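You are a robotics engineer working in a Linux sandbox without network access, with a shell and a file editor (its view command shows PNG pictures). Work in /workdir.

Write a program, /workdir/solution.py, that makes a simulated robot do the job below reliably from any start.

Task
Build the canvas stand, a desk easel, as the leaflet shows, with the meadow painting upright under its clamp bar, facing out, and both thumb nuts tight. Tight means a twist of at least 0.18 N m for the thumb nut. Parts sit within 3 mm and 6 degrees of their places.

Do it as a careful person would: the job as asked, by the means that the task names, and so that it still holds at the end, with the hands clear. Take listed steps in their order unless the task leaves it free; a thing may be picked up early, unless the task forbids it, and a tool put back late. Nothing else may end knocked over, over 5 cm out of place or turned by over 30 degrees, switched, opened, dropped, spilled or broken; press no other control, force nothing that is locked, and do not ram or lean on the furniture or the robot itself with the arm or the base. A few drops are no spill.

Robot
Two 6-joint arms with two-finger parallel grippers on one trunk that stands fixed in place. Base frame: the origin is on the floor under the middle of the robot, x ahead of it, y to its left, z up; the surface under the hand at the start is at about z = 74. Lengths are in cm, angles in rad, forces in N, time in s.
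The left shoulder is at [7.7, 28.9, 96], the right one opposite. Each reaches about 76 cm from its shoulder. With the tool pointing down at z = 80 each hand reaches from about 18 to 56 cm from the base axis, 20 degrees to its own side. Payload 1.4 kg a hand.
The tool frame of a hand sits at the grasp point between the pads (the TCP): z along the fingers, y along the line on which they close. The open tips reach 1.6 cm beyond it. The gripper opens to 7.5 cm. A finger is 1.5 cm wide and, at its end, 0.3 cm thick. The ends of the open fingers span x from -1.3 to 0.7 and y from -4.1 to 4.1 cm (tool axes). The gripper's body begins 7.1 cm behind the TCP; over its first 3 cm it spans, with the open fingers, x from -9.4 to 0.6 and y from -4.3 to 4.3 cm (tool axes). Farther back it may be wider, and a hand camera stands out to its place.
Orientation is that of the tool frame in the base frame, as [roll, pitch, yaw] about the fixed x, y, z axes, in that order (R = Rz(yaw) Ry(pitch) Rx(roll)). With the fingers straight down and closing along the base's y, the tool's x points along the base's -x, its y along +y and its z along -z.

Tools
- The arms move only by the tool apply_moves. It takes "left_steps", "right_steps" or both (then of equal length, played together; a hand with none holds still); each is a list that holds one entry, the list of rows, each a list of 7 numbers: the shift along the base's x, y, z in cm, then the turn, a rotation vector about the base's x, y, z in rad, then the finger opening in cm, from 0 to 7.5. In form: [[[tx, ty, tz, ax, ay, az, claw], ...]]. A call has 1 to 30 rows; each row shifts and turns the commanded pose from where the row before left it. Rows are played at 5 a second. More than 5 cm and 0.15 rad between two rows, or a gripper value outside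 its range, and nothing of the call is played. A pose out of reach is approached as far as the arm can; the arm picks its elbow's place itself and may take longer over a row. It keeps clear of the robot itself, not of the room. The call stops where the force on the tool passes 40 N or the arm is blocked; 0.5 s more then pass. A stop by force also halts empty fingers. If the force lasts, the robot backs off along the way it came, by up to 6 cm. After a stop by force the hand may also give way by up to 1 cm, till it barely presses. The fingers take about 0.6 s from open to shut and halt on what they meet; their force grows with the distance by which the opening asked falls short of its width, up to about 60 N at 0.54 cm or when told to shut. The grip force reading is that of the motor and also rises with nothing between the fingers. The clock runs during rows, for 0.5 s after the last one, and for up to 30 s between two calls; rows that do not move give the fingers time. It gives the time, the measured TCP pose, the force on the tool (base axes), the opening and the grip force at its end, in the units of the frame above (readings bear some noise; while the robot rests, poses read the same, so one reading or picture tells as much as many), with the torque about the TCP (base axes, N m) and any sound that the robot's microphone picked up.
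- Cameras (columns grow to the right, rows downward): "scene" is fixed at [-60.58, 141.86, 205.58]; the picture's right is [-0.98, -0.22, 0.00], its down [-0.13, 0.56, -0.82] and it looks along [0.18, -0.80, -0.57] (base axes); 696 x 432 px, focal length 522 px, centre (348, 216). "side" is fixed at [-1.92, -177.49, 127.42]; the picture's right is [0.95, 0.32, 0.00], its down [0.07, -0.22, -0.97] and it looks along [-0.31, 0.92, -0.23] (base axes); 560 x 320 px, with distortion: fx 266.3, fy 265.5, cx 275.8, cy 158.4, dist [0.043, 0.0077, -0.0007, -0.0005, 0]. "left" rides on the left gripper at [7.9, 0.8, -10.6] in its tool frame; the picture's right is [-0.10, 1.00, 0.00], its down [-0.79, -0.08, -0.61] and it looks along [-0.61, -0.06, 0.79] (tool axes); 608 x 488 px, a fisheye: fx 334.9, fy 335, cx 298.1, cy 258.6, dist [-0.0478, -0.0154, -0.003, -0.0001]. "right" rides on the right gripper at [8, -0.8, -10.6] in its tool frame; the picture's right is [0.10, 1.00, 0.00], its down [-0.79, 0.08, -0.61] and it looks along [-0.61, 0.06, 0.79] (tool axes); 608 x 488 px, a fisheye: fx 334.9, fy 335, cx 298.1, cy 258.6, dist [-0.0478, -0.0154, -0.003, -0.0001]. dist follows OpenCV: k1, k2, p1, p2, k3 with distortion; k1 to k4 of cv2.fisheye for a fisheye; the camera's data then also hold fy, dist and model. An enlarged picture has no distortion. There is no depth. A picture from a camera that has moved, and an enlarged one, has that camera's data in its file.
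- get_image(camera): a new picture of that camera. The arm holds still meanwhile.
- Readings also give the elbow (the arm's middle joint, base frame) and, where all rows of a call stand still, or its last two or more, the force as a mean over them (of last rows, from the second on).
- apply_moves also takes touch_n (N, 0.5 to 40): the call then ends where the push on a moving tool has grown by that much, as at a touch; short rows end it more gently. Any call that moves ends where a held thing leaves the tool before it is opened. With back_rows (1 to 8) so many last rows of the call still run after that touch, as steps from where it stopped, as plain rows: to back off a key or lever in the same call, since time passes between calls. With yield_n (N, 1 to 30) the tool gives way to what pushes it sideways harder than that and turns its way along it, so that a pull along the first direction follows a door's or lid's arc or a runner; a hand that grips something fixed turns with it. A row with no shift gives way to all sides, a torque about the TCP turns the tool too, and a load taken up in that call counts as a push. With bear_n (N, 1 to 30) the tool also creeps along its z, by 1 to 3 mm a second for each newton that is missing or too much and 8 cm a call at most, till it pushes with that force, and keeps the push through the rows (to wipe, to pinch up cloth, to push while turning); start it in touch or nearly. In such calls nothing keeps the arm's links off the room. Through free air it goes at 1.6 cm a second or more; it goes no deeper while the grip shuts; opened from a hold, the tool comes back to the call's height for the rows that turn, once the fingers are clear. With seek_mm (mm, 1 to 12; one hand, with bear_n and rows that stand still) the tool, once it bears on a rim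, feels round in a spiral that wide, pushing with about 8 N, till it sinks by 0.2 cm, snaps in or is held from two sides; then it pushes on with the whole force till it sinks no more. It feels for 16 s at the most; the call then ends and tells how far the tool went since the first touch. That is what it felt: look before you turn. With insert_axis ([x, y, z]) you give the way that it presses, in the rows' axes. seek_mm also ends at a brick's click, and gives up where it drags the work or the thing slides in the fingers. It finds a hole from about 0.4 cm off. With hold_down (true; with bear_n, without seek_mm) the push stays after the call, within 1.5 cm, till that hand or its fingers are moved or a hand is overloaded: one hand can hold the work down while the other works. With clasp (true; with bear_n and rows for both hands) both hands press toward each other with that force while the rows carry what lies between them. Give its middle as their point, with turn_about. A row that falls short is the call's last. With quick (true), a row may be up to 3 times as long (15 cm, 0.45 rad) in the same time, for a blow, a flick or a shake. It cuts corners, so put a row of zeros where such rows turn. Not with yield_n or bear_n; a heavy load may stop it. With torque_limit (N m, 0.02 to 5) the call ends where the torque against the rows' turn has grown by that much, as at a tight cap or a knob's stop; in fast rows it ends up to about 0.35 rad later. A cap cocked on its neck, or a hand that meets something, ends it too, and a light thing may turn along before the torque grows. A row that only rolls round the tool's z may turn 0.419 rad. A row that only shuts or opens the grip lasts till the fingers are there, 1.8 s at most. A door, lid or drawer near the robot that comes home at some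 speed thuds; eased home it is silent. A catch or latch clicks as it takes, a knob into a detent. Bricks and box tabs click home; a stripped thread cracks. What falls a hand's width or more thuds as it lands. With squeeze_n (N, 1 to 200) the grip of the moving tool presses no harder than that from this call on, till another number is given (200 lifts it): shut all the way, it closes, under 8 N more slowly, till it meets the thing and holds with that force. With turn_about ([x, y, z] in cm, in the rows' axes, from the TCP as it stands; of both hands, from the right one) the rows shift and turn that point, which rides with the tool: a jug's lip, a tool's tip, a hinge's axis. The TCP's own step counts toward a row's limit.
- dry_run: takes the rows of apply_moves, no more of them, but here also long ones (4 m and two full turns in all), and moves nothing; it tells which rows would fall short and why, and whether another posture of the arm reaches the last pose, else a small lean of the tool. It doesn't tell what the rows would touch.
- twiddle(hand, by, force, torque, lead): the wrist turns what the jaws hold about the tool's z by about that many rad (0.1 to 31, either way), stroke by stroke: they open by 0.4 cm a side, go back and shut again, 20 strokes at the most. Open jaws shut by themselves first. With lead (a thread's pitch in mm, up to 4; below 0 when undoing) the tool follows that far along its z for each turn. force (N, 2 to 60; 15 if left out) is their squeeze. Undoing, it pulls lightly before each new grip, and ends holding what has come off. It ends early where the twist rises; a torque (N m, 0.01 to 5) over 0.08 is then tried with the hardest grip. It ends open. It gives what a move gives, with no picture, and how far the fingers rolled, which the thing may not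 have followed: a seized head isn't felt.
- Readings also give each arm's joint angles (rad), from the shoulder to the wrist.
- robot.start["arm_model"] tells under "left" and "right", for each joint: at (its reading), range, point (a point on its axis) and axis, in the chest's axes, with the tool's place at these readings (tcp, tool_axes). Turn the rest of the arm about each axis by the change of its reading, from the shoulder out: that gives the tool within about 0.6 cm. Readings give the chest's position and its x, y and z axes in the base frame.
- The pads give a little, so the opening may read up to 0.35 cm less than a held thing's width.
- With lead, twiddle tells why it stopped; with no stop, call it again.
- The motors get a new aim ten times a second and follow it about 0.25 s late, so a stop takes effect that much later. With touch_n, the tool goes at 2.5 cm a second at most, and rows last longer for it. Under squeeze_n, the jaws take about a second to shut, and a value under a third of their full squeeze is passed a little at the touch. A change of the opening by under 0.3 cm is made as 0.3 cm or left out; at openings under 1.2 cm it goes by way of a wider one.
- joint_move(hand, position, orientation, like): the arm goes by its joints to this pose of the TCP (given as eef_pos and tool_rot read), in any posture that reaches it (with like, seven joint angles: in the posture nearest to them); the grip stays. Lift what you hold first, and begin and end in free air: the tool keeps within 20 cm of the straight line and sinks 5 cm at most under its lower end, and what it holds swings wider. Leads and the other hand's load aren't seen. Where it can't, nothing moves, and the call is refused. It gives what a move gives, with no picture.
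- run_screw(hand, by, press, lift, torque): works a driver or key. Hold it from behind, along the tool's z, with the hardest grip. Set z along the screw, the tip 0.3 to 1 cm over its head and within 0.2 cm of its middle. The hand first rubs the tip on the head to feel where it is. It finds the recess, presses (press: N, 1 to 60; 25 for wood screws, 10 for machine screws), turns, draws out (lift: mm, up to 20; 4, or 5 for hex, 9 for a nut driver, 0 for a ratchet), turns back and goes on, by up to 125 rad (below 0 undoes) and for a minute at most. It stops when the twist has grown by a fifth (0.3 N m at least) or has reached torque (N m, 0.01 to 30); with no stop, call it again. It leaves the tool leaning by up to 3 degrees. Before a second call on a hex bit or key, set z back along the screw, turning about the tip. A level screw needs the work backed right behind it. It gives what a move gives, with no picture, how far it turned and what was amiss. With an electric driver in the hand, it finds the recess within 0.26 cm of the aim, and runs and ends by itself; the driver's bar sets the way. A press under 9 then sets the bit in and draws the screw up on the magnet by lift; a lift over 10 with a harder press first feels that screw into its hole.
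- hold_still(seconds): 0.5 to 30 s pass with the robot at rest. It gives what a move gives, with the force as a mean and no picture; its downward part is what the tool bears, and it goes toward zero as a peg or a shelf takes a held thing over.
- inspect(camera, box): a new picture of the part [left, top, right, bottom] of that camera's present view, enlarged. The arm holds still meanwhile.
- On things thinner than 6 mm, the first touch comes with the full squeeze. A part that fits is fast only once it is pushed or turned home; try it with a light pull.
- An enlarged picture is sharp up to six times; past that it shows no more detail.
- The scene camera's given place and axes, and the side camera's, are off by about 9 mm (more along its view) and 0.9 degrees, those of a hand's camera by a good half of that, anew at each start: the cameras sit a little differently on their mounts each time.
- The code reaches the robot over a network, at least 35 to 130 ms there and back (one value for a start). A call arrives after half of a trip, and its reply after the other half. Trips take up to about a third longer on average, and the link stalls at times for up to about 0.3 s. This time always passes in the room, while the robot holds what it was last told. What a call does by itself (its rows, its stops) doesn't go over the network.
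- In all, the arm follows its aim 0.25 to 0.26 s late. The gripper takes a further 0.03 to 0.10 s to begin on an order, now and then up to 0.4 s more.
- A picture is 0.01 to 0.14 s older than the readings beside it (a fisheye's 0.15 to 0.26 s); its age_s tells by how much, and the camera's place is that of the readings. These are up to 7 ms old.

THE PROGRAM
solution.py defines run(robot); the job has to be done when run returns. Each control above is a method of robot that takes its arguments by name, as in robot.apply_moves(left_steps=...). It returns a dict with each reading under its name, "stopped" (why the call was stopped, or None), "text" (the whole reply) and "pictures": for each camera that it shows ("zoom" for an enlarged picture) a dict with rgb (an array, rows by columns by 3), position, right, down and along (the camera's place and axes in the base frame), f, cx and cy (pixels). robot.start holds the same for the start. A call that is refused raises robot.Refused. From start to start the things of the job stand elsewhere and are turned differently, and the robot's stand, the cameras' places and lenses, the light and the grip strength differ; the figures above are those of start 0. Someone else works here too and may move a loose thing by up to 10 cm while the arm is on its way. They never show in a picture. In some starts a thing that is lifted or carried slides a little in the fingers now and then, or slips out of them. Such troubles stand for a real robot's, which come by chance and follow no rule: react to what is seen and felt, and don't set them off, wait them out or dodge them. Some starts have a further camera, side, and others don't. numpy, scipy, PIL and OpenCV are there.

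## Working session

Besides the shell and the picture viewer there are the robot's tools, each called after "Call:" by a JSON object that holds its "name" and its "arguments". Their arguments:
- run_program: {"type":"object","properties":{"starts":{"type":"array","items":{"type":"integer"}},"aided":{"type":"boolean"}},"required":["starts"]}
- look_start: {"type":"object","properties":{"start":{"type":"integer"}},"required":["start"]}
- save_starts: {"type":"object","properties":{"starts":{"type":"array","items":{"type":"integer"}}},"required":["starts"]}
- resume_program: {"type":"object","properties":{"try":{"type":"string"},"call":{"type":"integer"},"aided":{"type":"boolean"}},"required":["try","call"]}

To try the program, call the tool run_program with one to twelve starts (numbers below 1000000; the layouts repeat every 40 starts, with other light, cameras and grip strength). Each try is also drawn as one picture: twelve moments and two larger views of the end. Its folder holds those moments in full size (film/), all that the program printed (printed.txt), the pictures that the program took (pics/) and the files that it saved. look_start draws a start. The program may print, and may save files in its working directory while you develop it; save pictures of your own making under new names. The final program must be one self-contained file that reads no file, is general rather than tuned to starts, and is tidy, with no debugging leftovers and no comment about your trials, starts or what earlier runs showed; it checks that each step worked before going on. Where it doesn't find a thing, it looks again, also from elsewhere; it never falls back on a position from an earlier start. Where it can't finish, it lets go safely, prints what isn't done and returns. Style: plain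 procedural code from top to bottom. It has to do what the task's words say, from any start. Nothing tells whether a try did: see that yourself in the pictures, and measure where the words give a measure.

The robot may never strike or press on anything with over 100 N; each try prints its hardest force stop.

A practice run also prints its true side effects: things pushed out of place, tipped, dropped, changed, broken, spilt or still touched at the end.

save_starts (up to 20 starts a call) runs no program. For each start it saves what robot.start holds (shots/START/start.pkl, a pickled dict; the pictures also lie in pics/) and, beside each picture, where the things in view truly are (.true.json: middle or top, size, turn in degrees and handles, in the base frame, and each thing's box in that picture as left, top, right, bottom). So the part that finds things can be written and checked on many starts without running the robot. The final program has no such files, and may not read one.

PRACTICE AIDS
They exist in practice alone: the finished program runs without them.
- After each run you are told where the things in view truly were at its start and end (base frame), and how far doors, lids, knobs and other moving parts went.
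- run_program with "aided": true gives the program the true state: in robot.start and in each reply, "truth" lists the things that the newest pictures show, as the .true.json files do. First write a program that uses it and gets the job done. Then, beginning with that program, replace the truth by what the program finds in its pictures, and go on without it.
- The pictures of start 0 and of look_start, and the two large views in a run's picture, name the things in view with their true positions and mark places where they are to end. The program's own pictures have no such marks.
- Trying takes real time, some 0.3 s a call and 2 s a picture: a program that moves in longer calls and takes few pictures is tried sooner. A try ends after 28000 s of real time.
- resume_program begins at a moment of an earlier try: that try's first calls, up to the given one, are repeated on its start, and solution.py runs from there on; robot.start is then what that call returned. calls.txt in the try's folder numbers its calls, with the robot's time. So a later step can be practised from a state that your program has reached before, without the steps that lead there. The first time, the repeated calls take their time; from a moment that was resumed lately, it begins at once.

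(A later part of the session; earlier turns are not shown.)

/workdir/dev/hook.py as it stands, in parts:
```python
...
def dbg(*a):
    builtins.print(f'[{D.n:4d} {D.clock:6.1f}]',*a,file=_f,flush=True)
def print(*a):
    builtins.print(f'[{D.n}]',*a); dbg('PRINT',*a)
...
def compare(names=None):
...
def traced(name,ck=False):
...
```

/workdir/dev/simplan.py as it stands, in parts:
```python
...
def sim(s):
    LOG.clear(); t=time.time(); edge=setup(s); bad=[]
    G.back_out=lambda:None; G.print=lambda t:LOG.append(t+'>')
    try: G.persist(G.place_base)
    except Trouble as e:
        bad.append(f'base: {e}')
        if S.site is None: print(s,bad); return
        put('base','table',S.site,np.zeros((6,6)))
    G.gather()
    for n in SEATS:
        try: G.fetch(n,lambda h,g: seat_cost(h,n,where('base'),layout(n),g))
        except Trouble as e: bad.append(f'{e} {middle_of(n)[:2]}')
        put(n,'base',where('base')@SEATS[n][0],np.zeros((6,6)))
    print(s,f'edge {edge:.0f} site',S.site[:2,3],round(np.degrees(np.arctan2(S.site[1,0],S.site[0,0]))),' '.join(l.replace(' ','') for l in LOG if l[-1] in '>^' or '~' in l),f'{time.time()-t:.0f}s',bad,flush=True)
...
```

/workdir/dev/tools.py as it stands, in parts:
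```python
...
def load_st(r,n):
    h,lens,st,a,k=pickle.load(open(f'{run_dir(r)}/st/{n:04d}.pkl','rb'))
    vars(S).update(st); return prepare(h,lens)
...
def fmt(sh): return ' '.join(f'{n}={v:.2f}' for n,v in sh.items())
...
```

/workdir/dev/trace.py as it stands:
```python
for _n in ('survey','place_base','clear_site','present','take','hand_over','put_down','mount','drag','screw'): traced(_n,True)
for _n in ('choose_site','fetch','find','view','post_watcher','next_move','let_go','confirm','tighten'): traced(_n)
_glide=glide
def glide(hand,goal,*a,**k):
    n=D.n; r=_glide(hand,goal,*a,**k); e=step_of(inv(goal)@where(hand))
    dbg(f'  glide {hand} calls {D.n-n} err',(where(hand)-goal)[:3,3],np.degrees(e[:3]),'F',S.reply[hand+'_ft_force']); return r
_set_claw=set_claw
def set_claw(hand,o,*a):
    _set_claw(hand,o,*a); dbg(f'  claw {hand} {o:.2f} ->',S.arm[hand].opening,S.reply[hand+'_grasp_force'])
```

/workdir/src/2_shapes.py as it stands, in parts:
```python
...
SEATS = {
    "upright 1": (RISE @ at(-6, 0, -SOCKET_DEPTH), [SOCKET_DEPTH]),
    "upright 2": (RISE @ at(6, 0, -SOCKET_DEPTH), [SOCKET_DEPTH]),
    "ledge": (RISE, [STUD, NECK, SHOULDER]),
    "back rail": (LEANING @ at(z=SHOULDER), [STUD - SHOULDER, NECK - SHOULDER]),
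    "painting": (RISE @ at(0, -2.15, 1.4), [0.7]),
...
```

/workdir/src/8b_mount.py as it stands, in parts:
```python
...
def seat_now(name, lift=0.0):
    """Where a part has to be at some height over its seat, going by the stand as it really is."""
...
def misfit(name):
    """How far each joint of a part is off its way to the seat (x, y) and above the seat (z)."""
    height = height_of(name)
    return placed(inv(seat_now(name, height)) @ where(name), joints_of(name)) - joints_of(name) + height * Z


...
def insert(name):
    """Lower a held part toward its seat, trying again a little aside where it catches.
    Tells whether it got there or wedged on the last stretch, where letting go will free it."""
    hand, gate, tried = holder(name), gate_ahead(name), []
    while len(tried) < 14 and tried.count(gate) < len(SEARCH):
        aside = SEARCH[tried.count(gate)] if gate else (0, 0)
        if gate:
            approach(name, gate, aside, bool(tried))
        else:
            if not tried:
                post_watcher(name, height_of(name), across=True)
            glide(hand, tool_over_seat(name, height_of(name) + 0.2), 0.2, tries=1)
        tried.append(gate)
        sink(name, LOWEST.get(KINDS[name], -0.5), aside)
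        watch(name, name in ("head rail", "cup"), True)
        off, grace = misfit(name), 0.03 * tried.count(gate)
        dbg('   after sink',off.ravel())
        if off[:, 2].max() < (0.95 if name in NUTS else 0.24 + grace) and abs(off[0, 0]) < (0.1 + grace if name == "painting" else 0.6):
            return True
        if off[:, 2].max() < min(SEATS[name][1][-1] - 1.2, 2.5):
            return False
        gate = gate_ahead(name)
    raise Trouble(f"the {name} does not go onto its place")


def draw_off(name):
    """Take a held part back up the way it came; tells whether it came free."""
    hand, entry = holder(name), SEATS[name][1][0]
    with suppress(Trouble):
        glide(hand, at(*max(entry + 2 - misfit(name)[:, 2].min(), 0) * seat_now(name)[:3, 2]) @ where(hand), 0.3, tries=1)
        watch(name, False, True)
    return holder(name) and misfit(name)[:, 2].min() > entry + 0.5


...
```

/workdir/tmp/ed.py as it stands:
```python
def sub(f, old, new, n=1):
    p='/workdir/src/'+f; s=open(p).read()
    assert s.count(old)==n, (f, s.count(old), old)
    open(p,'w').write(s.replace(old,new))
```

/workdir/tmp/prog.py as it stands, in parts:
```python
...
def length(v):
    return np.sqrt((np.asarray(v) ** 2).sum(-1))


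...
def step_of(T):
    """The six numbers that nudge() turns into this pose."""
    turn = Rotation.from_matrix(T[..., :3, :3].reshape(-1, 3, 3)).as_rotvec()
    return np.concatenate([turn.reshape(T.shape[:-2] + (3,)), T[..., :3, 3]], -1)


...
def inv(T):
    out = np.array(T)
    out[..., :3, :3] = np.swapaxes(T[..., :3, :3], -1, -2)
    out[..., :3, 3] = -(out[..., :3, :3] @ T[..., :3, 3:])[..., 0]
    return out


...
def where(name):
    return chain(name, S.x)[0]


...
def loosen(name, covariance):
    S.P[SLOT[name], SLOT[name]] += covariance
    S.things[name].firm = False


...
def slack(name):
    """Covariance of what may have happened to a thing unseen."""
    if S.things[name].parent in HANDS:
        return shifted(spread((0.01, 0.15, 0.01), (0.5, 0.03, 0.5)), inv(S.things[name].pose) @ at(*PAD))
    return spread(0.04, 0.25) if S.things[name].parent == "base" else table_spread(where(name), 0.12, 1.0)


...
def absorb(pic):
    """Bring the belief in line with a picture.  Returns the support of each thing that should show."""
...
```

```bash
cd /workdir; python3 - <<'E'
import sys; sys.path.insert(0,'tmp')
from ed import sub
sub('8b_mount.py','if off[:, 2].max() < min(SEATS[name][1][-1] - 1.2, 2.5):','if off[:, 2].max() < min(SEATS[name][1][-1] - 1.2, 2.5) and length(off[:, :2]).max() < 1.5:')
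sub('8b_mount.py','misfit(name)[:, 2].min() > entry + 0.5','misfit(name)[:, 2].min() > entry - 0.2')
E
sed -i 's/^    G.gather()$/    G.gather(); G.clear_site()/' dev/simplan.py
cat >> dev/trace.py <<'E'
_is_home=is_home
def is_home(name):
    r=_is_home(name); dbg('   is_home',name,r,misfit(name).ravel(),'rot',np.degrees(step_of(inv(seat_now(name))@where(name))[:3]),compare([name,'base'])); return r
for _n in ('retake','lean_back','draw_off'): traced(_n)
E
bash dev/build.sh; python3 - <<'E'
import sys; sys.path.insert(0,'/workdir/dev')
from tools import *
for n in (396,403):
    pic=load_st('032_start9',n); sh=absorb(pic); T=where('painting'); print(n,round(sh['painting'],2),np.degrees(np.arctan2(T[1,0],T[0,0])).round(1))
for n in (868,873,878,886,890,893,896):
    pic=load_st('032_start2',n); 
    if n>=890: loosen('cup',slack('cup')/2)
    sh=absorb(pic); print(n,fmt({k:v for k,v in sh.items() if k in('cup','base')}),misfit('cup').round(2),np.degrees(length(np.cross(where('cup')[:3,2],Z))).round(1))
E
timeout 500 bash dev/simall.sh 0 2 3 5 6 8 9 12 17 20 27 35 | cut -c1-250
```

```text
396 0.91 -99.3
403 0.74 -97.9
868 base=0.51 cup=0.87 [[ 0.03 -0.16  1.04]] 1.3
873 base=0.38 cup=0.42 [[ 0.1  -0.17  1.13]] 0.7
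878 base=0.29 cup=0.25 [[-0.19 -0.13  0.94]] 0.7
886 base=0.81 cup=0.80 [[-0.37 -0.53  0.18]] 1.3
890 base=0.74 cup=0.39 [[-0. -0.  0.]] 0.1
893 base=0.86 cup=0.69 [[ 0.04  0.08 -0.1 ]] 3.1
896 base=0.61 cup=0.52 [[ 0.04 -0.15 -0.07]] 3.1
0 edge 19 site [ 41. -14.] 113 L:base> R:base> L:up1^ R:up2^ L:ledge^^ R:pt~1 R:nut1> 41s []
2 edge 34 site [ 45.5 -14. ] 90 R:nut1> L:base> R:base> R:up1^ R:up2^ R:pt~6 R:nut2> 50s []
3 edge 24 site [ 39.5 -20. ] 113 R:back> R:base> R:base> L:up1^ R:up2^ R:ledge^ R:back^ R:pt~2 R:nut1> 42s []
5 edge 32 site [ 45.5 -14. ] 104 R:back> R:base> R:up1^ L:up2^ L:ledge^^ R:pt~5 R:nut1> 45s []
6 edge 31 site [45.5 20. ] 83 L:up1> L:up2> L:base> L:base> L:ledge> L:ledge^ L:pt^^ R:clamp:drag[-20.15.]t68> R:clamp:drag[-10.2.]t45> R:nut1> 81s []
8 edge 28 site [41. 18.] 83 L:up1> L:up2> L:base> R:base> L:ledge:drag[-4.-24.]t40> L:ledge:drag[-8.-0.]t33> L:ledge^ R:pt^^ 55s []
9 edge 34 site [ 50. -24.] 104 R:head> R:base> L:up1^ R:up2^ R:pt~5 31s []
12 edge 23 site [ 38. -10.] 113 R:back> R:base> R:up1^ L:up2^ L:ledge^^ 45s []
17 edge 38 site [ 48.5 -28. ] 97 R:back> R:back> R:clamp> R:base> R:base> L:up1^ L:up2^ R:ledge^ R:pt~5 R:clamp^ 35s []
20 edge 27 site [ 41. -24.] 104 R:clamp> R:head> R:base> L:up1^ R:up2^ L:ledge^^ R:back^ R:pt~2 L:nut2> 56s []
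27 edge 32 site [45.5 12. ] 76 L:nut2> L:base> L:base> L:up1^ L:up2^ L:ledge> L:ledge^ L:pt^^ 46s []
35 edge 27 site [41. 10.] 67 L:up2> L:back> R:base> L:base> L:up1^ L:ledge^ L:back^ R:pt^ R:nut2:drag[-4.5.]t62> R:nut2> 58s []
```

```bash
cd /workdir && ls && wc -l src/*.py && ls runs | tail -5 && cat dev/build.sh
```

```text
__pycache__
dev
pics
runs
shots
solution.py
src
src_032
start0
tmp
   128 src/1_geometry.py
   205 src/2_shapes.py
    81 src/3_arms.py
   134 src/4_estimate.py
   411 src/5_vision.py
   141 src/6_planning.py
   213 src/6b_grips.py
   131 src/7_motion.py
   576 src/8_steps.py
   266 src/8b_mount.py
    82 src/8c_screw.py
    65 src/9_main.py
  2433 total
032_start25
032_start35
032_start6
032_start8
032_start9
#!/bin/bash
# build.sh [extra.py] [RUN CALL]
cd /workdir && cat $(LC_ALL=C ls src/[0-9]*.py) > tmp/prog.py && cat tmp/prog.py dev/hook.py dev/trace.py > solution.py
[ -n "$1" ] && [ "$1" != "-" ] && cat "$1" >> solution.py
[ -n "$2" ] && echo "RESUME=('$(basename $(ls -d runs/$2*))',$3)" >> solution.py
python3 -m py_compile solution.py
```

```bash
cd /workdir && cat src/8b_mount.py
```

```text
# ------------------------------------------------------------------------------------ putting it together

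ROCKING = shifted(spread((0.006, 0.009, 0.02), (0.04, 0.02, 0.02)), inv(PIVOT))
SEARCH = [(0, 0), (0, 0), (0, 0.12), (0, -0.12), (0.12, 0), (-0.12, 0)]
UNGUIDED = ("painting", "cup")
LOWEST = {"painting": -0.05, "cup": -0.25, "nut": THREAD - 0.3}  # aims for the parts that are not pressed home


def at_rest(name, lift=0.0):
    """The parent, pose and covariance of a part that has been left on the stand."""
    seat = SEATS[name][0] @ at(z=lift)
    if name in UPRIGHTS:
        return "base", where("base") @ LEANING @ inv(RISE) @ seat, ROCKING
    if name == "painting":  # its foot is at the ledge's lip and it leans on the back rail
        return "base", where("base") @ seat @ at(0, -0.27, 0.06) @ turn(0, -0.07), spread((0.02, 0.01, 0.01), 0.15)
    return "base", where("base") @ seat, spread(0.01, (0.15, 0.12, 0.05))


def on_stand(name):
    return name in S.things and S.things[name].parent == "base"


def is_home(name):
    """Whether a part that has been left on the stand is where it belongs."""
    off, grace = misfit(name), 0.02 * S.setbacks
    if name == "painting":  # its top has to be clear of where the clamp bar's lip comes down
        top = placed(inv(seat_now(name)) @ where(name), np.array([[-7.8, 0, 13], [7.8, 0, 13]]))
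        return abs(off[0, 0]) < 0.17 + grace and off[:, 2].max() < 0.4 and top[:, 1].min() > 0.3 - 3 * grace
    tilt = length(np.cross(where(name)[:3, 2], seat_now(name)[:3, 2]))
    return off[:, 2].max() < (1.3 if name in NUTS else 0.25 + grace) and (name != "cup" or tilt < 0.07)


def confirm(name):
    """Look from several sides whether a part on the stand is home; one that is not made out there counts as lost."""
    loosen(name, slack(name) / 2)
    sightings = 0
    for _ in range(7):
        pic = view(middle_of(name), 20)
        if not on_stand(name):
            return False
        sightings += bool(pic and (pic.shares.get(name, 0) > GOOD + 0.1 or regain(pic, name, {name: 1})))
        if sightings == 3:
            break
    if not sightings:
        forget(name)
    return sightings > 0 and is_home(name)


def watch_stand(hand):
    """Look at the stand after it may have been shifted."""
    loosen("base", table_spread(where("base"), 0.04, 0.4))
    look(hand)


def seat_now(name, lift=0.0):
    """Where a part has to be at some height over its seat, going by the stand as it really is."""
    base, seat = where("base"), SEATS[name][0] @ at(z=lift)
    height = (inv(RISE) @ seat)[2, 3] + SOCKET_DEPTH
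    if name in BARS:
        left, right = (where(upright) @ at(z=height) for upright in UPRIGHTS)
        T = aimed((left + right)[:3, 3] / 2, (base @ seat)[:3, 2], (right - left)[:3, 3])
        return T @ at(z=(inv(T) @ base @ seat)[2, 3])
    if KINDS[name] == "nut":
        return where(name.replace("nut", "upright")) @ at(z=height)
    return base @ seat


def joints_of(name):
    """The points of a part, in its own axes, that have to meet the stand."""
    return np.array([[-6.0, 0, 0], [6, 0, 0]]) if name in BARS + ("painting",) else np.zeros((1, 3))


def height_of(name):
    return (inv(seat_now(name)) @ where(name))[2, 3]


def misfit(name):
    """How far each joint of a part is off its way to the seat (x, y) and above the seat (z)."""
    height = height_of(name)
    return placed(inv(seat_now(name, height)) @ where(name), joints_of(name)) - joints_of(name) + height * Z


def post_watcher(name, gate, across):
    """Put the free hand's camera where it sees the joints, either across the working hand's line of sight or along it."""
    hand = holder(name)
    watcher, poses = OTHER[hand], np.array([seat_now(name, lift) for lift in (gate + 0.4, gate + 3, gate / 2, 0)])
    points = placed(poses[0], (joints_of(name)[:, None] + [[0, 0, -0.8], [0, 0, -0.1], [0, 0, 0.5]]).reshape(-1, 3))
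    busy = reach(hand, tool_for(name, poses))[0]
    set_claw(watcher, 7.5)
    postures, eyes, scores = viewpoints(watcher, points, (17, 34), (-0.1, 0.8), np.vstack([busy, true_joints(hand)]))
    sights, axis = eyes - points.mean(0), poses[0][:3, 2]
    own = unit(np.cross(axis, (tool_for(name, poses[0]) @ S.arm[hand].mount)[:3, 3] - points.mean(0)))
    bearing = np.abs(unit(sights) @ (own if across else np.cross(axis, own)))
    go_to_best(watcher, postures, scores * (0.2 + bearing) / np.sqrt(length(sights)) * S.random.uniform(0.85, 1, len(scores)))


def watch(name, closely, touched=False):
    """Look at a held part and the stand with both cameras.  Tells whether the watcher made the part out."""
    hand = holder(name)
    loosen(name, slack(name) / (16 if touched else 200))
    if touched:
        S.P[SLOT["base"], SLOT["base"]] += table_spread(where("base"), 0.01, 0.1)
        for part in children("base"):
            put(part, *at_rest(part))
    share = look(OTHER[hand]).shares.get(name, 0)
    look(hand)
    for point in placed(where(name), joints_of(name)) if closely else ():
        look(OTHER[hand], point, 4.5)
    return share > GOOD


def tool_over_seat(name, lift, aside=(0, 0)):
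    """The tool pose that holds a part at a height over its seat."""
    T = seat_now(name, lift) @ at(*aside)
    if form_of(name).round:
        T = aimed(T[:3, 3], T[:3, 2], where(name)[:3, 0])
    return tool_for(name, T)


def line_up(name, gate, aside, within):
    """Creep down to just over a gate, correcting on the way; the joints stick and slip, so it takes some goes."""
    hand = holder(name)
    for lift in gate + np.array([0.7, 0.55, 0.45, 0.35, 0.3, 0.25, 0.25]):
        off = misfit(name) - (*aside, 0)
        dbg('   line_up',off.ravel())
        if length(off[:, :2]).max() < within and off[:, 2].max() < gate + 0.65:
            return
        lift = min(lift, max(off[:, 2].mean() - 0.1, gate + 0.15))
        straight(hand, between(where(hand), tool_over_seat(name, lift, aside), 0.8), 0.3)


def sink(name, lowest, aside):
    """Lower a held part toward a height over its seat until something holds it up; then ease the push.
    Sideways errors are trimmed only while nothing guides the part, so that no force builds up."""
    hand, level, gates, resistance = holder(name), height_of(name), SEATS[name][1], 0
    aim, axis, free = where(hand), seat_now(name)[:3, 2], np.array(S.reply[hand + "_ft_force"])
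    while level > lowest:
        if height_of(name) > gates[0] - 0.1 or name == "painting":
            aim = between(aim, tool_for(name, where(name) @ at(z=level - height_of(name))), 0.6)
        ahead = max([gate for gate in gates if gate < level + 0.7] + [0])
        stride = np.clip(level - ahead - 0.35, 0.4, np.interp(resistance, (0.35, 0.7), (1 if name in UPRIGHTS else 3, 0.4)))
        level, start = max(level - stride, lowest), aim
        aim = tool_over_seat(name, level, (0, -0.4) if name == "painting" and level < 0.35 else aside)
        if straight(hand, aim, 0.15 * stride + 0.05, start, touch_n=14):
            return
        lag, push = height_of(name) - level, dot(S.reply[hand + "_ft_force"] - free, axis)
        dbg('   sink',round(level,2),'lag',round(lag,2),'push',round(push,1),misfit(name).ravel(),S.reply[hand + "_ft_force"])
        resistance = lag + 0.08 * push
        if resistance > 0.95:
            break
    straight(hand, between(aim, where(hand), 0.8), start=aim)


def retake(name, use):
    """Close the fingers on a part that is on the stand, with a grip that suits its use."""
    grips, wanted = GRIPS[KINDS[name]], wanted_grips(name, use)
    _, hand, k = min((cost, hand, k) for hand in HANDS for k, cost in enumerate(wanted[hand] + grips.cost))
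    twin = use(hand, grips)[:, k].argmin()
    close_on(hand, name, twin, k)
    retwin(name, inv(form_of(name).twins[twin]))


def present(name, use):
    """Fetch a part and hold it above its seat, or take hold of it again if it is on the stand but not home."""
    astray = on_stand(name)
    (retake if astray else fetch)(name, use)
    hand = holder(name)
    for part in children("base"):
        put(part, *at_rest(part))
    if not astray:
        retwin(name, inv(form_of(name).twins[use(hand, present_grip(name)).argmin()]))
        travel(hand, reach(hand, tool_for(name, where("base") @ SEATS[name][0] @ seat_path(name)[-1]))[0])
    look(hand)


def approach(name, gate, aside, again):
    """Hold a part over a gate, see from two bearings where it is, and line it up."""
    hand, tight = holder(name), name in ("head rail", *NUTS)
    post_watcher(name, gate, across=False)
    look(OTHER[hand])
    if glide(hand, tool_over_seat(name, gate + 1.1, aside), 0.3, tries=1) > 1.5:
        raise Trouble(f"the {name} cannot be held over its place")
    watch(name, tight or again, again)
    for _ in range(3):
        post_watcher(name, gate, across=True)
        if watch(name, tight or again):
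            break
    line_up(name, gate, aside, 0.08 if tight else 0.14)


def gate_ahead(name):
    """The height of the closer fit that a held part has to be lined up with next; 0 if there is none."""
    off, gates = misfit(name), SEATS[name][1]
    if off[:, 2].max() > gates[0] or length(off[:, :2]).max() > 0.8 or name in UNGUIDED:
        return gates[0]
    return max([gate for gate in gates if abs(gate - off[:, 2].max()) < 0.5] + [0])


def insert(name):
    """Lower a held part toward its seat, trying again a little aside where it catches.
    Tells whether it got there or wedged on the last stretch, where letting go will free it."""
    hand, gate, tried = holder(name), gate_ahead(name), []
    while len(tried) < 14 and tried.count(gate) < len(SEARCH):
        aside = SEARCH[tried.count(gate)] if gate else (0, 0)
        if gate:
            approach(name, gate, aside, bool(tried))
        else:
            if not tried:
                post_watcher(name, height_of(name), across=True)
            glide(hand, tool_over_seat(name, height_of(name) + 0.2), 0.2, tries=1)
        tried.append(gate)
        sink(name, LOWEST.get(KINDS[name], -0.5), aside)
        watch(name, name in ("head rail", "cup"), True)
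        off, grace = misfit(name), 0.03 * tried.count(gate)
        dbg('   after sink',off.ravel())
        if off[:, 2].max() < (0.95 if name in NUTS else 0.24 + grace) and abs(off[0, 0]) < (0.1 + grace if name == "painting" else 0.6):
            return True
        if off[:, 2].max() < min(SEATS[name][1][-1] - 1.2, 2.5) and length(off[:, :2]).max() < 1.5:
            return False
        gate = gate_ahead(name)
    raise Trouble(f"the {name} does not go onto its place")


def draw_off(name):
    """Take a held part back up the way it came; tells whether it came free."""
    hand, entry = holder(name), SEATS[name][1][0]
    with suppress(Trouble):
        glide(hand, at(*max(entry + 2 - misfit(name)[:, 2].min(), 0) * seat_now(name)[:3, 2]) @ where(hand), 0.3, tries=1)
        watch(name, False, True)
    return holder(name) and misfit(name)[:, 2].min() > entry - 0.2


def lean_back(name):
    """Push the painting's top back with loose fingers, so that it lies flat on the back rail, its foot at the lip."""
    hand = holder(name)
    set_claw(hand, S.arm[hand].hold + 0.5)
    for beyond in (0.65, 0):
        straight(hand, tool_for(name, at_rest(name)[1] @ at(y=beyond)), 0.15)


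def mount(name):
    """Put a part on its seat and see that it stays there."""
    def use(hand, grips):
        return seat_cost(hand, name, where("base"), layout(name), grips)

    present(name, use)
    try:
        seated = insert(name)
    except Trouble:
        if holder(name):
            S.shunned[holder(name)].append(reach(holder(name), tool_over_seat(name, 0))[0])
        if holder(name) and draw_off(name):
            change_grip(name, use)
            raise
        seated = False
    if holder(name):
        left = 0 if seated else height_of(name) / 2  # it may or may not slide the rest of its way
        if name == "painting":
            lean_back(name)
        parent, T, covariance = at_rest(name, THREAD if name in NUTS else left)
        seated &= let_go(name, parent, T, covariance + spread(0, (0, 0, left))).shares.get(name, 0) > GOOD
    else:
        back_out()
        put(name, *at_rest(name, THREAD * (name in NUTS)))
    if (name in UNGUIDED or not seated) and not confirm(name):
        raise Trouble(f"the {name} is not on its place")
```

```bash
cd /workdir && bash dev/build.sh && tail -5 solution.py
```

```text
    _set_claw(hand,o,*a); dbg(f'  claw {hand} {o:.2f} ->',S.arm[hand].opening,S.reply[hand+'_grasp_force'])
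_is_home=is_home
def is_home(name):
    r=_is_home(name); dbg('   is_home',name,r,misfit(name).ravel(),'rot',np.degrees(step_of(inv(seat_now(name))@where(name))[:3]),compare([name,'base'])); return r
for _n in ('retake','lean_back','draw_off'): traced(_n)
```

Call:
{"name": "run_program", "arguments": {"starts": [2,6,8,17,35,3,12,13,16,19], "aided": true}}

```text
start 2: the program ran to its end; ended at 2663 s after 1388 calls; force stops 0; side effects: ez cup broken; picture: runs/033_start2/film.png
truly, at the start (base frame, cm): easel base middle [55.3, -7.8, 77.2], turned -90.0 degrees; easel upright middle [52.0, 7.3, 74.6], turned -93.0 degrees; easel upright middle [50.5, 11.8, 74.6], turned -89.0 degrees; easel ledge middle [45.6, 24.6, 75.0], turned -153.0 degrees; back rail middle [51.1, -54.8, 74.9], turned 165.0 degrees; clamp bar middle [55.5, -34.5, 75.0], turned 3.0 degrees; head rail middle [50.4, -28.2, 74.6], turned 3.0 degrees; poppy meadow painting middle [76.7, -26.1, 81.3], turned -90.0 degrees; small brush cup middle [39.6, 36.8, 76.1], turned 67.0 degrees; thumb nut middle [65.8, -22.3, 74.7], turned -160.0 degrees; thumb nut middle [42.1, -18.4, 74.7], turned -167.0 degrees
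truly, at the end (base frame, cm): easel base middle [46.1, -12.2, 77.2], turned 113.0 degrees; easel upright middle [44.4, -19.4, 88.0], turned 113.0 degrees; easel upright middle [39.7, -8.5, 88.0], turned -67.0 degrees; easel ledge middle [44.5, -12.9, 81.5], turned 113.0 degrees; back rail middle [41.7, -14.1, 89.3], turned -67.0 degrees; clamp bar middle [41.8, -14.1, 94.9], turned 113.0 degrees; head rail middle [40.0, -14.7, 97.6], turned -67.0 degrees; poppy meadow painting middle [43.9, -13.0, 88.4], turned 113.0 degrees; small brush cup middle [-138.7, 528.5, -5999.2], turned 20.0 degrees; thumb nut middle [37.5, -9.4, 98.9], turned 13.0 degrees; thumb nut middle [42.2, -20.4, 98.9], turned 74.0 degrees
[627] The nut 1 is tightened to about 0.33 N m.
[758] The nut 2 is tightened to about 0.37 N m.
[879] Setback: the cup is not on its place.
[977] Setback: the cup is not on its place.
[1163] Setback: the cup does not go onto its place.
[1168] Setback: the cup is not where it was.
[1246] Setback: the cup was not found.
[1322] Setback: the cup was not found.
[1386] Setback: the cup was not found.
[1386] Giving up: there were too many setbacks.
[1388] Not done: cup.
calls 1388 clock 2663.1 real 3952

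start 6: the program ran to its end; ended at 2179 s after 1111 calls; force stops 0; side effects: none; picture: runs/033_start6/film.png
truly, at the start (base frame, cm): easel base middle [53.6, 3.8, 77.2], turned -109.0 degrees; easel upright middle [50.4, 21.7, 74.6], turned -88.0 degrees; easel upright middle [45.4, 29.0, 74.6], turned -94.0 degrees; easel ledge middle [59.0, 40.7, 75.0], turned 11.0 degrees; back rail middle [37.0, -2.3, 74.9], turned 77.0 degrees; clamp bar middle [76.7, -14.3, 75.0], turned 81.0 degrees; head rail middle [50.9, -30.0, 74.6], turned -86.0 degrees; poppy meadow painting middle [58.2, -23.1, 81.3], turned -80.0 degrees; small brush cup middle [34.5, 52.9, 76.1], turned -111.0 degrees; thumb nut middle [40.8, -21.2, 74.7], turned 49.0 degrees; thumb nut middle [41.5, 34.9, 74.7], turned -176.0 degrees; canvas rest middle [58.2, -23.1, 75.4], turned -80.0 degrees
truly, at the end (base frame, cm): easel base middle [42.4, 20.2, 77.2], turned 82.0 degrees; easel upright middle [37.2, 15.0, 88.0], turned -98.0 degrees; easel upright middle [38.8, 26.8, 88.0], turned -98.0 degrees; easel ledge middle [40.7, 20.5, 81.5], turned 82.0 degrees; back rail middle [37.6, 20.9, 89.3], turned 82.0 degrees; clamp bar middle [37.7, 20.9, 94.9], turned 82.0 degrees; head rail middle [35.8, 21.2, 97.6], turned 82.0 degrees; poppy meadow painting middle [40.1, 20.6, 88.4], turned 82.0 degrees; small brush cup middle [49.1, 26.9, 78.3], turned 164.0 degrees; thumb nut middle [34.8, 15.3, 98.9], turned -20.0 degrees; thumb nut middle [36.5, 27.1, 98.9], turned -2.0 degrees
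[36] Setback: the upright 1 is not where it was.
[110] Setback: the base left the fingers.
[194] Setback: no free way was found for the left hand.
[195] Setback: no free way was found for the left hand.
[478] Setback: the ledge does not go onto its place.
[956] The nut 1 is tightened to about 0.32 N m.
[1058] The nut 2 is tightened to about 0.36 N m.
[1111] The stand is built.
calls 1111 clock 2178.5 real 3379

start 8: the program ran to its end; ended at 1648 s after 840 calls; force stops 0; side effects: none; picture: runs/033_start8/film.png
truly, at the start (base frame, cm): easel base middle [52.0, 4.2, 77.2], turned -155.0 degrees; easel upright middle [48.1, 21.2, 74.6], turned -83.0 degrees; easel upright middle [44.3, 27.8, 74.6], turned -89.0 degrees; easel ledge middle [65.0, 39.6, 75.0], turned 87.0 degrees; back rail middle [38.2, -11.4, 74.9], turned 2.0 degrees; clamp bar middle [40.8, -19.5, 75.0], turned 4.0 degrees; head rail middle [39.1, -31.7, 74.6], turned 41.0 degrees; poppy meadow painting middle [57.8, -25.1, 81.3], turned -100.0 degrees; small brush cup middle [57.1, 41.6, 76.1], turned -93.0 degrees; thumb nut middle [34.8, 2.4, 74.7], turned 146.0 degrees; thumb nut middle [30.9, -3.0, 74.7], turned -163.0 degrees; canvas rest middle [57.8, -25.1, 75.4], turned -100.0 degrees
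truly, at the end (base frame, cm): easel base middle [39.7, -28.0, 77.2], turned 97.0 degrees; easel upright middle [36.1, -34.5, 88.0], turned 97.0 degrees; easel upright middle [34.6, -22.6, 88.0], turned -83.0 degrees; easel ledge middle [38.0, -28.2, 81.5], turned 97.0 degrees; back rail middle [35.0, -28.6, 89.3], turned -83.0 degrees; clamp bar middle [35.1, -28.6, 94.9], turned 97.0 degrees; head rail middle [33.1, -28.7, 97.6], turned -83.0 degrees; poppy meadow painting middle [37.5, -28.3, 88.4], turned 97.0 degrees; small brush cup middle [44.5, -19.9, 78.3], turned -168.0 degrees; thumb nut middle [33.7, -34.8, 98.9], turned 101.0 degrees; thumb nut middle [32.2, -22.9, 98.9], turned 166.0 degrees
[690] The nut 1 is tightened to about 0.32 N m.
[790] The nut 2 is tightened to about 0.37 N m.
[840] The stand is built.
calls 840 clock 1647.9 real 2563

start 17: the program ran to its end; ended at 1913 s after 980 calls; force stops 0; side effects: none; picture: runs/033_start17/film.png
truly, at the start (base frame, cm): easel base middle [62.4, -8.4, 77.2], turned -97.0 degrees; easel upright middle [57.3, 7.6, 74.6], turned -92.0 degrees; easel upright middle [58.5, 12.0, 74.6], turned -90.0 degrees; easel ledge middle [54.6, 21.1, 75.0], turned 22.0 degrees; back rail middle [49.8, -26.2, 74.9], turned 21.0 degrees; clamp bar middle [46.8, -36.5, 75.0], turned 0.0 degrees; head rail middle [52.3, -47.8, 74.6], turned 125.0 degrees; poppy meadow painting middle [74.1, -34.0, 81.3], turned -113.0 degrees; small brush cup middle [52.0, 34.0, 76.1], turned 103.0 degrees; thumb nut middle [42.9, -12.7, 74.7], turned 143.0 degrees; thumb nut middle [42.5, 0.8, 74.7], turned -180.0 degrees
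truly, at the end (base frame, cm): easel base middle [47.8, 27.9, 77.2], turned 84.0 degrees; easel upright middle [42.8, 22.4, 88.0], turned -96.0 degrees; easel upright middle [44.0, 34.2, 88.0], turned -96.0 degrees; easel ledge middle [46.1, 28.1, 81.5], turned 84.0 degrees; back rail middle [43.1, 28.3, 89.3], turned -96.0 degrees; clamp bar middle [43.1, 28.3, 94.9], turned 84.0 degrees; head rail middle [41.2, 28.6, 97.6], turned 84.0 degrees; poppy meadow painting middle [45.5, 28.0, 88.4], turned 84.0 degrees; small brush cup middle [54.2, 34.7, 78.3], turned 66.0 degrees; thumb nut middle [41.6, 34.4, 98.9], turned -163.0 degrees; thumb nut middle [40.4, 22.6, 98.9], turned -132.0 degrees
[179] Setback: the upright 2 left the fingers.
[261] Setback: the ledge left the fingers.
[386] Setback: the back rail is not where it was.
[552] Setback: the clamp bar left the fingers.
[806] The nut 1 is tightened to about 0.37 N m.
[926] The nut 2 is tightened to about 0.35 N m.
[980] The stand is built.
calls 980 clock 1912.8 real 2856

start 35: the program ran to its end; ended at 1624 s after 825 calls; force stops 0; side effects: none; picture: runs/033_start35/film.png
truly, at the start (base frame, cm): easel base middle [49.7, 5.1, 77.2], turned -93.0 degrees; easel upright middle [48.5, 21.9, 74.6], turned -90.0 degrees; easel upright middle [46.2, 25.8, 74.6], turned -92.0 degrees; easel ledge middle [41.0, 38.9, 75.0], turned 27.0 degrees; back rail middle [32.3, 8.3, 74.9], turned 108.0 degrees; clamp bar middle [47.7, -41.8, 75.0], turned -67.0 degrees; head rail middle [38.9, -12.3, 74.6], turned -13.0 degrees; poppy meadow painting middle [54.8, -21.0, 81.3], turned -106.0 degrees; small brush cup middle [37.8, 52.8, 76.1], turned -123.0 degrees; thumb nut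 middle [31.6, -4.5, 74.7], turned 110.0 degrees; thumb nut middle [72.0, -6.1, 74.7], turned -106.0 degrees; canvas rest middle [54.8, -21.0, 75.4], turned -106.0 degrees; leaflet middle [74.8, 25.6, 87.3], turned -98.0 degrees
truly, at the end (base frame, cm): easel base middle [38.9, -19.9, 77.2], turned 84.0 degrees; easel upright middle [35.2, -13.4, 88.0], turned -97.0 degrees; easel upright middle [33.9, -25.3, 88.0], turned -96.0 degrees; easel ledge middle [37.2, -19.7, 81.5], turned 84.0 degrees; back rail middle [34.2, -19.3, 89.3], turned 84.0 degrees; clamp bar middle [34.3, -19.4, 94.9], turned 84.0 degrees; head rail middle [32.3, -19.0, 97.6], turned 84.0 degrees; poppy meadow painting middle [36.7, -19.6, 88.4], turned 84.0 degrees; small brush cup middle [45.4, -13.0, 78.3], turned 51.0 degrees; thumb nut middle [31.5, -25.1, 98.9], turned 111.0 degrees; thumb nut middle [32.8, -13.2, 98.9], turned -167.0 degrees
[45] Setback: the head rail left the fingers.
[197] Setback: the upright 2 is not where it was.
[202] Setback: the upright 2 is not where it was.
[656] The nut 1 is tightened to about 0.35 N m.
[750] The nut 2 is tightened to about 0.32 N m.
[825] The stand is built.
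calls 825 clock 1623.8 real 2545

start 3: the program ran to its end; ended at 1609 s after 838 calls; force stops 0; side effects: none; picture: runs/033_start3/film.png
truly, at the start (base frame, cm): easel base middle [46.3, -13.8, 77.2], turned -89.0 degrees; easel upright middle [42.6, 1.7, 74.6], turned -89.0 degrees; easel upright middle [37.3, 8.5, 74.6], turned -95.0 degrees; easel ledge middle [31.9, 28.8, 75.0], turned 92.0 degrees; back rail middle [41.8, -29.5, 74.9], turned -178.0 degrees; clamp bar middle [46.1, -38.8, 75.0], turned -12.0 degrees; head rail middle [37.4, -51.1, 74.6], turned -36.0 degrees; poppy meadow painting middle [63.0, -33.4, 81.3], turned -121.0 degrees; small brush cup middle [48.3, 20.8, 76.1], turned 24.0 degrees; thumb nut middle [27.5, -24.2, 74.7], turned -127.0 degrees; thumb nut middle [33.6, -7.3, 74.7], turned 155.0 degrees; canvas rest middle [63.0, -33.4, 75.4], turned -121.0 degrees
truly, at the end (base frame, cm): easel base middle [38.3, -20.6, 77.2], turned 112.0 degrees; easel upright middle [31.9, -16.8, 88.0], turned -68.0 degrees; easel upright middle [36.4, -27.8, 88.0], turned 112.0 degrees; easel ledge middle [36.7, -21.3, 81.5], turned 112.0 degrees; back rail middle [33.8, -22.5, 89.3], turned 112.0 degrees; clamp bar middle [33.9, -22.4, 94.9], turned 112.0 degrees; head rail middle [32.1, -23.1, 97.6], turned 112.0 degrees; poppy meadow painting middle [36.1, -21.4, 88.4], turned 112.0 degrees; small brush cup middle [40.7, -11.5, 78.3], turned -118.0 degrees; thumb nut middle [29.7, -17.7, 98.9], turned 141.0 degrees; thumb nut middle [34.2, -28.7, 98.9], turned -42.0 degrees
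[229] Setback: the fingers did not close on the ledge.
[662] The nut 1 is tightened to about 0.33 N m.
[791] The nut 2 is tightened to about 0.36 N m.
[838] The stand is built.
calls 838 clock 1609.4 real 2464

start 12: the program ran to its end; ended at 1434 s after 735 calls; force stops 0; side effects: none; picture: runs/033_start12/film.png
truly, at the start (base frame, cm): easel base middle [54.6, -7.9, 77.2], turned -173.0 degrees; easel upright middle [40.5, 12.7, 74.6], turned -90.0 degrees; easel upright middle [41.1, 17.0, 74.6], turned -89.0 degrees; easel ledge middle [38.2, 30.6, 75.0], turned -90.0 degrees; back rail middle [31.9, -9.6, 74.9], turned -5.0 degrees; clamp bar middle [39.0, -27.9, 75.0], turned -2.0 degrees; head rail middle [35.3, -40.9, 74.6], turned 134.0 degrees; poppy meadow painting middle [54.2, -34.1, 81.3], turned -72.0 degrees; small brush cup middle [46.9, 27.8, 76.1], turned -28.0 degrees; thumb nut middle [27.9, 5.1, 74.7], turned -154.0 degrees; thumb nut middle [39.1, 6.1, 74.7], turned 170.0 degrees; canvas rest middle [54.2, -34.1, 75.4], turned -72.0 degrees
truly, at the end (base frame, cm): easel base middle [39.5, -10.8, 77.2], turned 97.0 degrees; easel upright middle [35.8, -17.2, 88.0], turned -83.0 degrees; easel upright middle [34.4, -5.4, 88.0], turned -83.0 degrees; easel ledge middle [37.8, -11.0, 81.5], turned 97.0 degrees; back rail middle [34.8, -11.4, 89.3], turned -83.0 degrees; clamp bar middle [34.9, -11.4, 94.9], turned 97.0 degrees; head rail middle [32.9, -11.5, 97.6], turned -83.0 degrees; poppy meadow painting middle [37.2, -11.0, 88.4], turned 97.0 degrees; small brush cup middle [44.3, -2.7, 78.3], turned -58.0 degrees; thumb nut middle [32.1, -5.7, 98.9], turned -133.0 degrees; thumb nut middle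 [33.5, -17.5, 98.9], turned -4.0 degrees; canvas rest middle [54.2, -34.1, 75.4], turned -72.0 degrees
[42] Setback: the back rail left the fingers.
[274] Setback: the back rail is not where it was.
[581] The nut 1 is tightened to about 0.35 N m.
[680] The nut 2 is tightened to about 0.36 N m.
[735] The stand is built.
calls 735 clock 1434.1 real 2230

start 13: the program ran to its end; ended at 1463 s after 734 calls; force stops 0; side effects: none; picture: runs/033_start13/film.png
truly, at the start (base frame, cm): easel base middle [55.4, -6.9, 77.2], turned 171.0 degrees; easel upright middle [46.5, 7.9, 74.6], turned -87.0 degrees; easel upright middle [49.6, 16.2, 74.6], turned -88.0 degrees; easel ledge middle [44.2, 23.2, 75.0], turned 175.0 degrees; back rail middle [45.0, -20.6, 74.9], turned 0.0 degrees; clamp bar middle [44.9, -32.0, 75.0], turned 112.0 degrees; head rail middle [46.1, -47.3, 74.6], turned -174.0 degrees; poppy meadow painting middle [65.5, -31.9, 81.3], turned -90.0 degrees; small brush cup middle [46.3, 35.6, 76.1], turned -17.0 degrees; thumb nut middle [39.6, -7.0, 74.7], turned -26.0 degrees; thumb nut middle [32.0, -7.4, 74.7], turned 47.0 degrees; canvas rest middle [65.5, -31.9, 75.4], turned -90.0 degrees
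truly, at the end (base frame, cm): easel base middle [39.5, -21.7, 77.2], turned 104.0 degrees; easel upright middle [33.8, -17.0, 88.0], turned -76.0 degrees; easel upright middle [36.7, -28.5, 88.0], turned 104.0 degrees; easel ledge middle [37.9, -22.1, 81.5], turned 104.0 degrees; back rail middle [34.9, -22.8, 89.3], turned 104.0 degrees; clamp bar middle [35.0, -22.8, 94.9], turned 104.0 degrees; head rail middle [33.1, -23.2, 97.6], turned -76.0 degrees; poppy meadow painting middle [37.3, -22.1, 88.4], turned 104.0 degrees; small brush cup middle [43.2, -13.1, 78.3], turned 172.0 degrees; thumb nut middle [31.5, -17.6, 98.9], turned 179.0 degrees; thumb nut middle [34.4, -29.1, 98.9], turned -73.0 degrees
[346] Setback: the painting is not where it was.
[588] The nut 1 is tightened to about 0.33 N m.
[690] The nut 2 is tightened to about 0.32 N m.
[734] The stand is built.
calls 734 clock 1462.9 real 2170

start 16: the program ran to its end; ended at 1733 s after 891 calls; force stops 0; side effects: none; picture: runs/033_start16/film.png
truly, at the start (base frame, cm): easel base middle [52.2, 2.3, 77.2], turned 87.0 degrees; easel upright middle [54.6, 17.2, 74.6], turned -94.0 degrees; easel upright middle [48.8, 22.9, 74.6], turned -89.0 degrees; easel ledge middle [42.7, 39.2, 75.0], turned 89.0 degrees; back rail middle [50.3, -22.2, 74.9], turned -94.0 degrees; clamp bar middle [44.1, -36.3, 75.0], turned 0.0 degrees; head rail middle [73.9, -34.8, 74.6], turned 79.0 degrees; poppy meadow painting middle [58.5, -27.0, 81.3], turned -77.0 degrees; small brush cup middle [57.8, 31.5, 76.1], turned -152.0 degrees; thumb nut middle [65.4, 2.4, 74.7], turned -15.0 degrees; thumb nut middle [38.3, 5.1, 74.7], turned -61.0 degrees
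truly, at the end (base frame, cm): easel base middle [41.6, -13.9, 77.2], turned 90.0 degrees; easel upright middle [37.1, -7.9, 88.0], turned -90.0 degrees; easel upright middle [37.1, -19.9, 88.0], turned -90.0 degrees; easel ledge middle [39.9, -13.9, 81.5], turned 90.0 degrees; back rail middle [36.8, -13.9, 89.3], turned -90.0 degrees; clamp bar middle [36.9, -13.9, 94.9], turned 90.0 degrees; head rail middle [34.9, -13.9, 97.6], turned 90.0 degrees; poppy meadow painting middle [39.2, -13.8, 88.4], turned 90.0 degrees; small brush cup middle [47.3, -6.4, 78.3], turned 133.0 degrees; thumb nut middle [34.8, -7.9, 98.9], turned 34.0 degrees; thumb nut middle [34.8, -19.9, 98.9], turned 126.0 degrees
[617] The nut 1 is tightened to about 0.31 N m.
[845] The nut 2 is tightened to about 0.37 N m.
[891] The stand is built.
calls 891 clock 1733.0 real 2580

start 19: the program ran to its end; ended at 1617 s after 823 calls; force stops 0; side effects: none; picture: runs/033_start19/film.png
truly, at the start (base frame, cm): easel base middle [55.4, -0.5, 77.2], turned 172.0 degrees; easel upright middle [36.6, 14.2, 74.6], turned -96.0 degrees; easel upright middle [41.3, 21.9, 74.6], turned -80.0 degrees; easel ledge middle [40.3, 32.1, 75.0], turned -168.0 degrees; back rail middle [31.8, -10.8, 74.9], turned -5.0 degrees; clamp bar middle [37.1, -23.9, 75.0], turned -5.0 degrees; head rail middle [34.5, -39.7, 74.6], turned 68.0 degrees; poppy meadow painting middle [57.8, -23.2, 81.3], turned -64.0 degrees; small brush cup middle [40.0, 41.6, 76.1], turned -147.0 degrees; thumb nut middle [33.0, 4.5, 74.7], turned -126.0 degrees; thumb nut middle [25.4, -26.2, 74.7], turned 91.0 degrees; canvas rest middle [57.8, -23.2, 75.4], turned -64.0 degrees
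truly, at the end (base frame, cm): easel base middle [38.7, -16.9, 77.2], turned 99.0 degrees; easel upright middle [33.4, -11.7, 88.0], turned -81.0 degrees; easel upright middle [35.3, -23.5, 88.0], turned -81.0 degrees; easel ledge middle [37.1, -17.2, 81.5], turned 99.0 degrees; back rail middle [34.0, -17.7, 89.3], turned -81.0 degrees; clamp bar middle [34.1, -17.7, 94.9], turned 99.0 degrees; head rail middle [32.2, -17.9, 97.6], turned 99.0 degrees; poppy meadow painting middle [36.5, -17.2, 88.4], turned 99.0 degrees; small brush cup middle [43.2, -8.6, 78.3], turned 40.0 degrees; thumb nut middle [33.0, -23.9, 98.9], turned -150.0 degrees; thumb nut middle [31.1, -12.1, 98.9], turned 158.0 degrees
[118] Setback: the upright 1 left the fingers.
[668] The nut 1 is tightened to about 0.40 N m.
[767] The nut 2 is tightened to about 0.32 N m.
[823] The stand is built.
calls 823 clock 1616.8 real 2477
```

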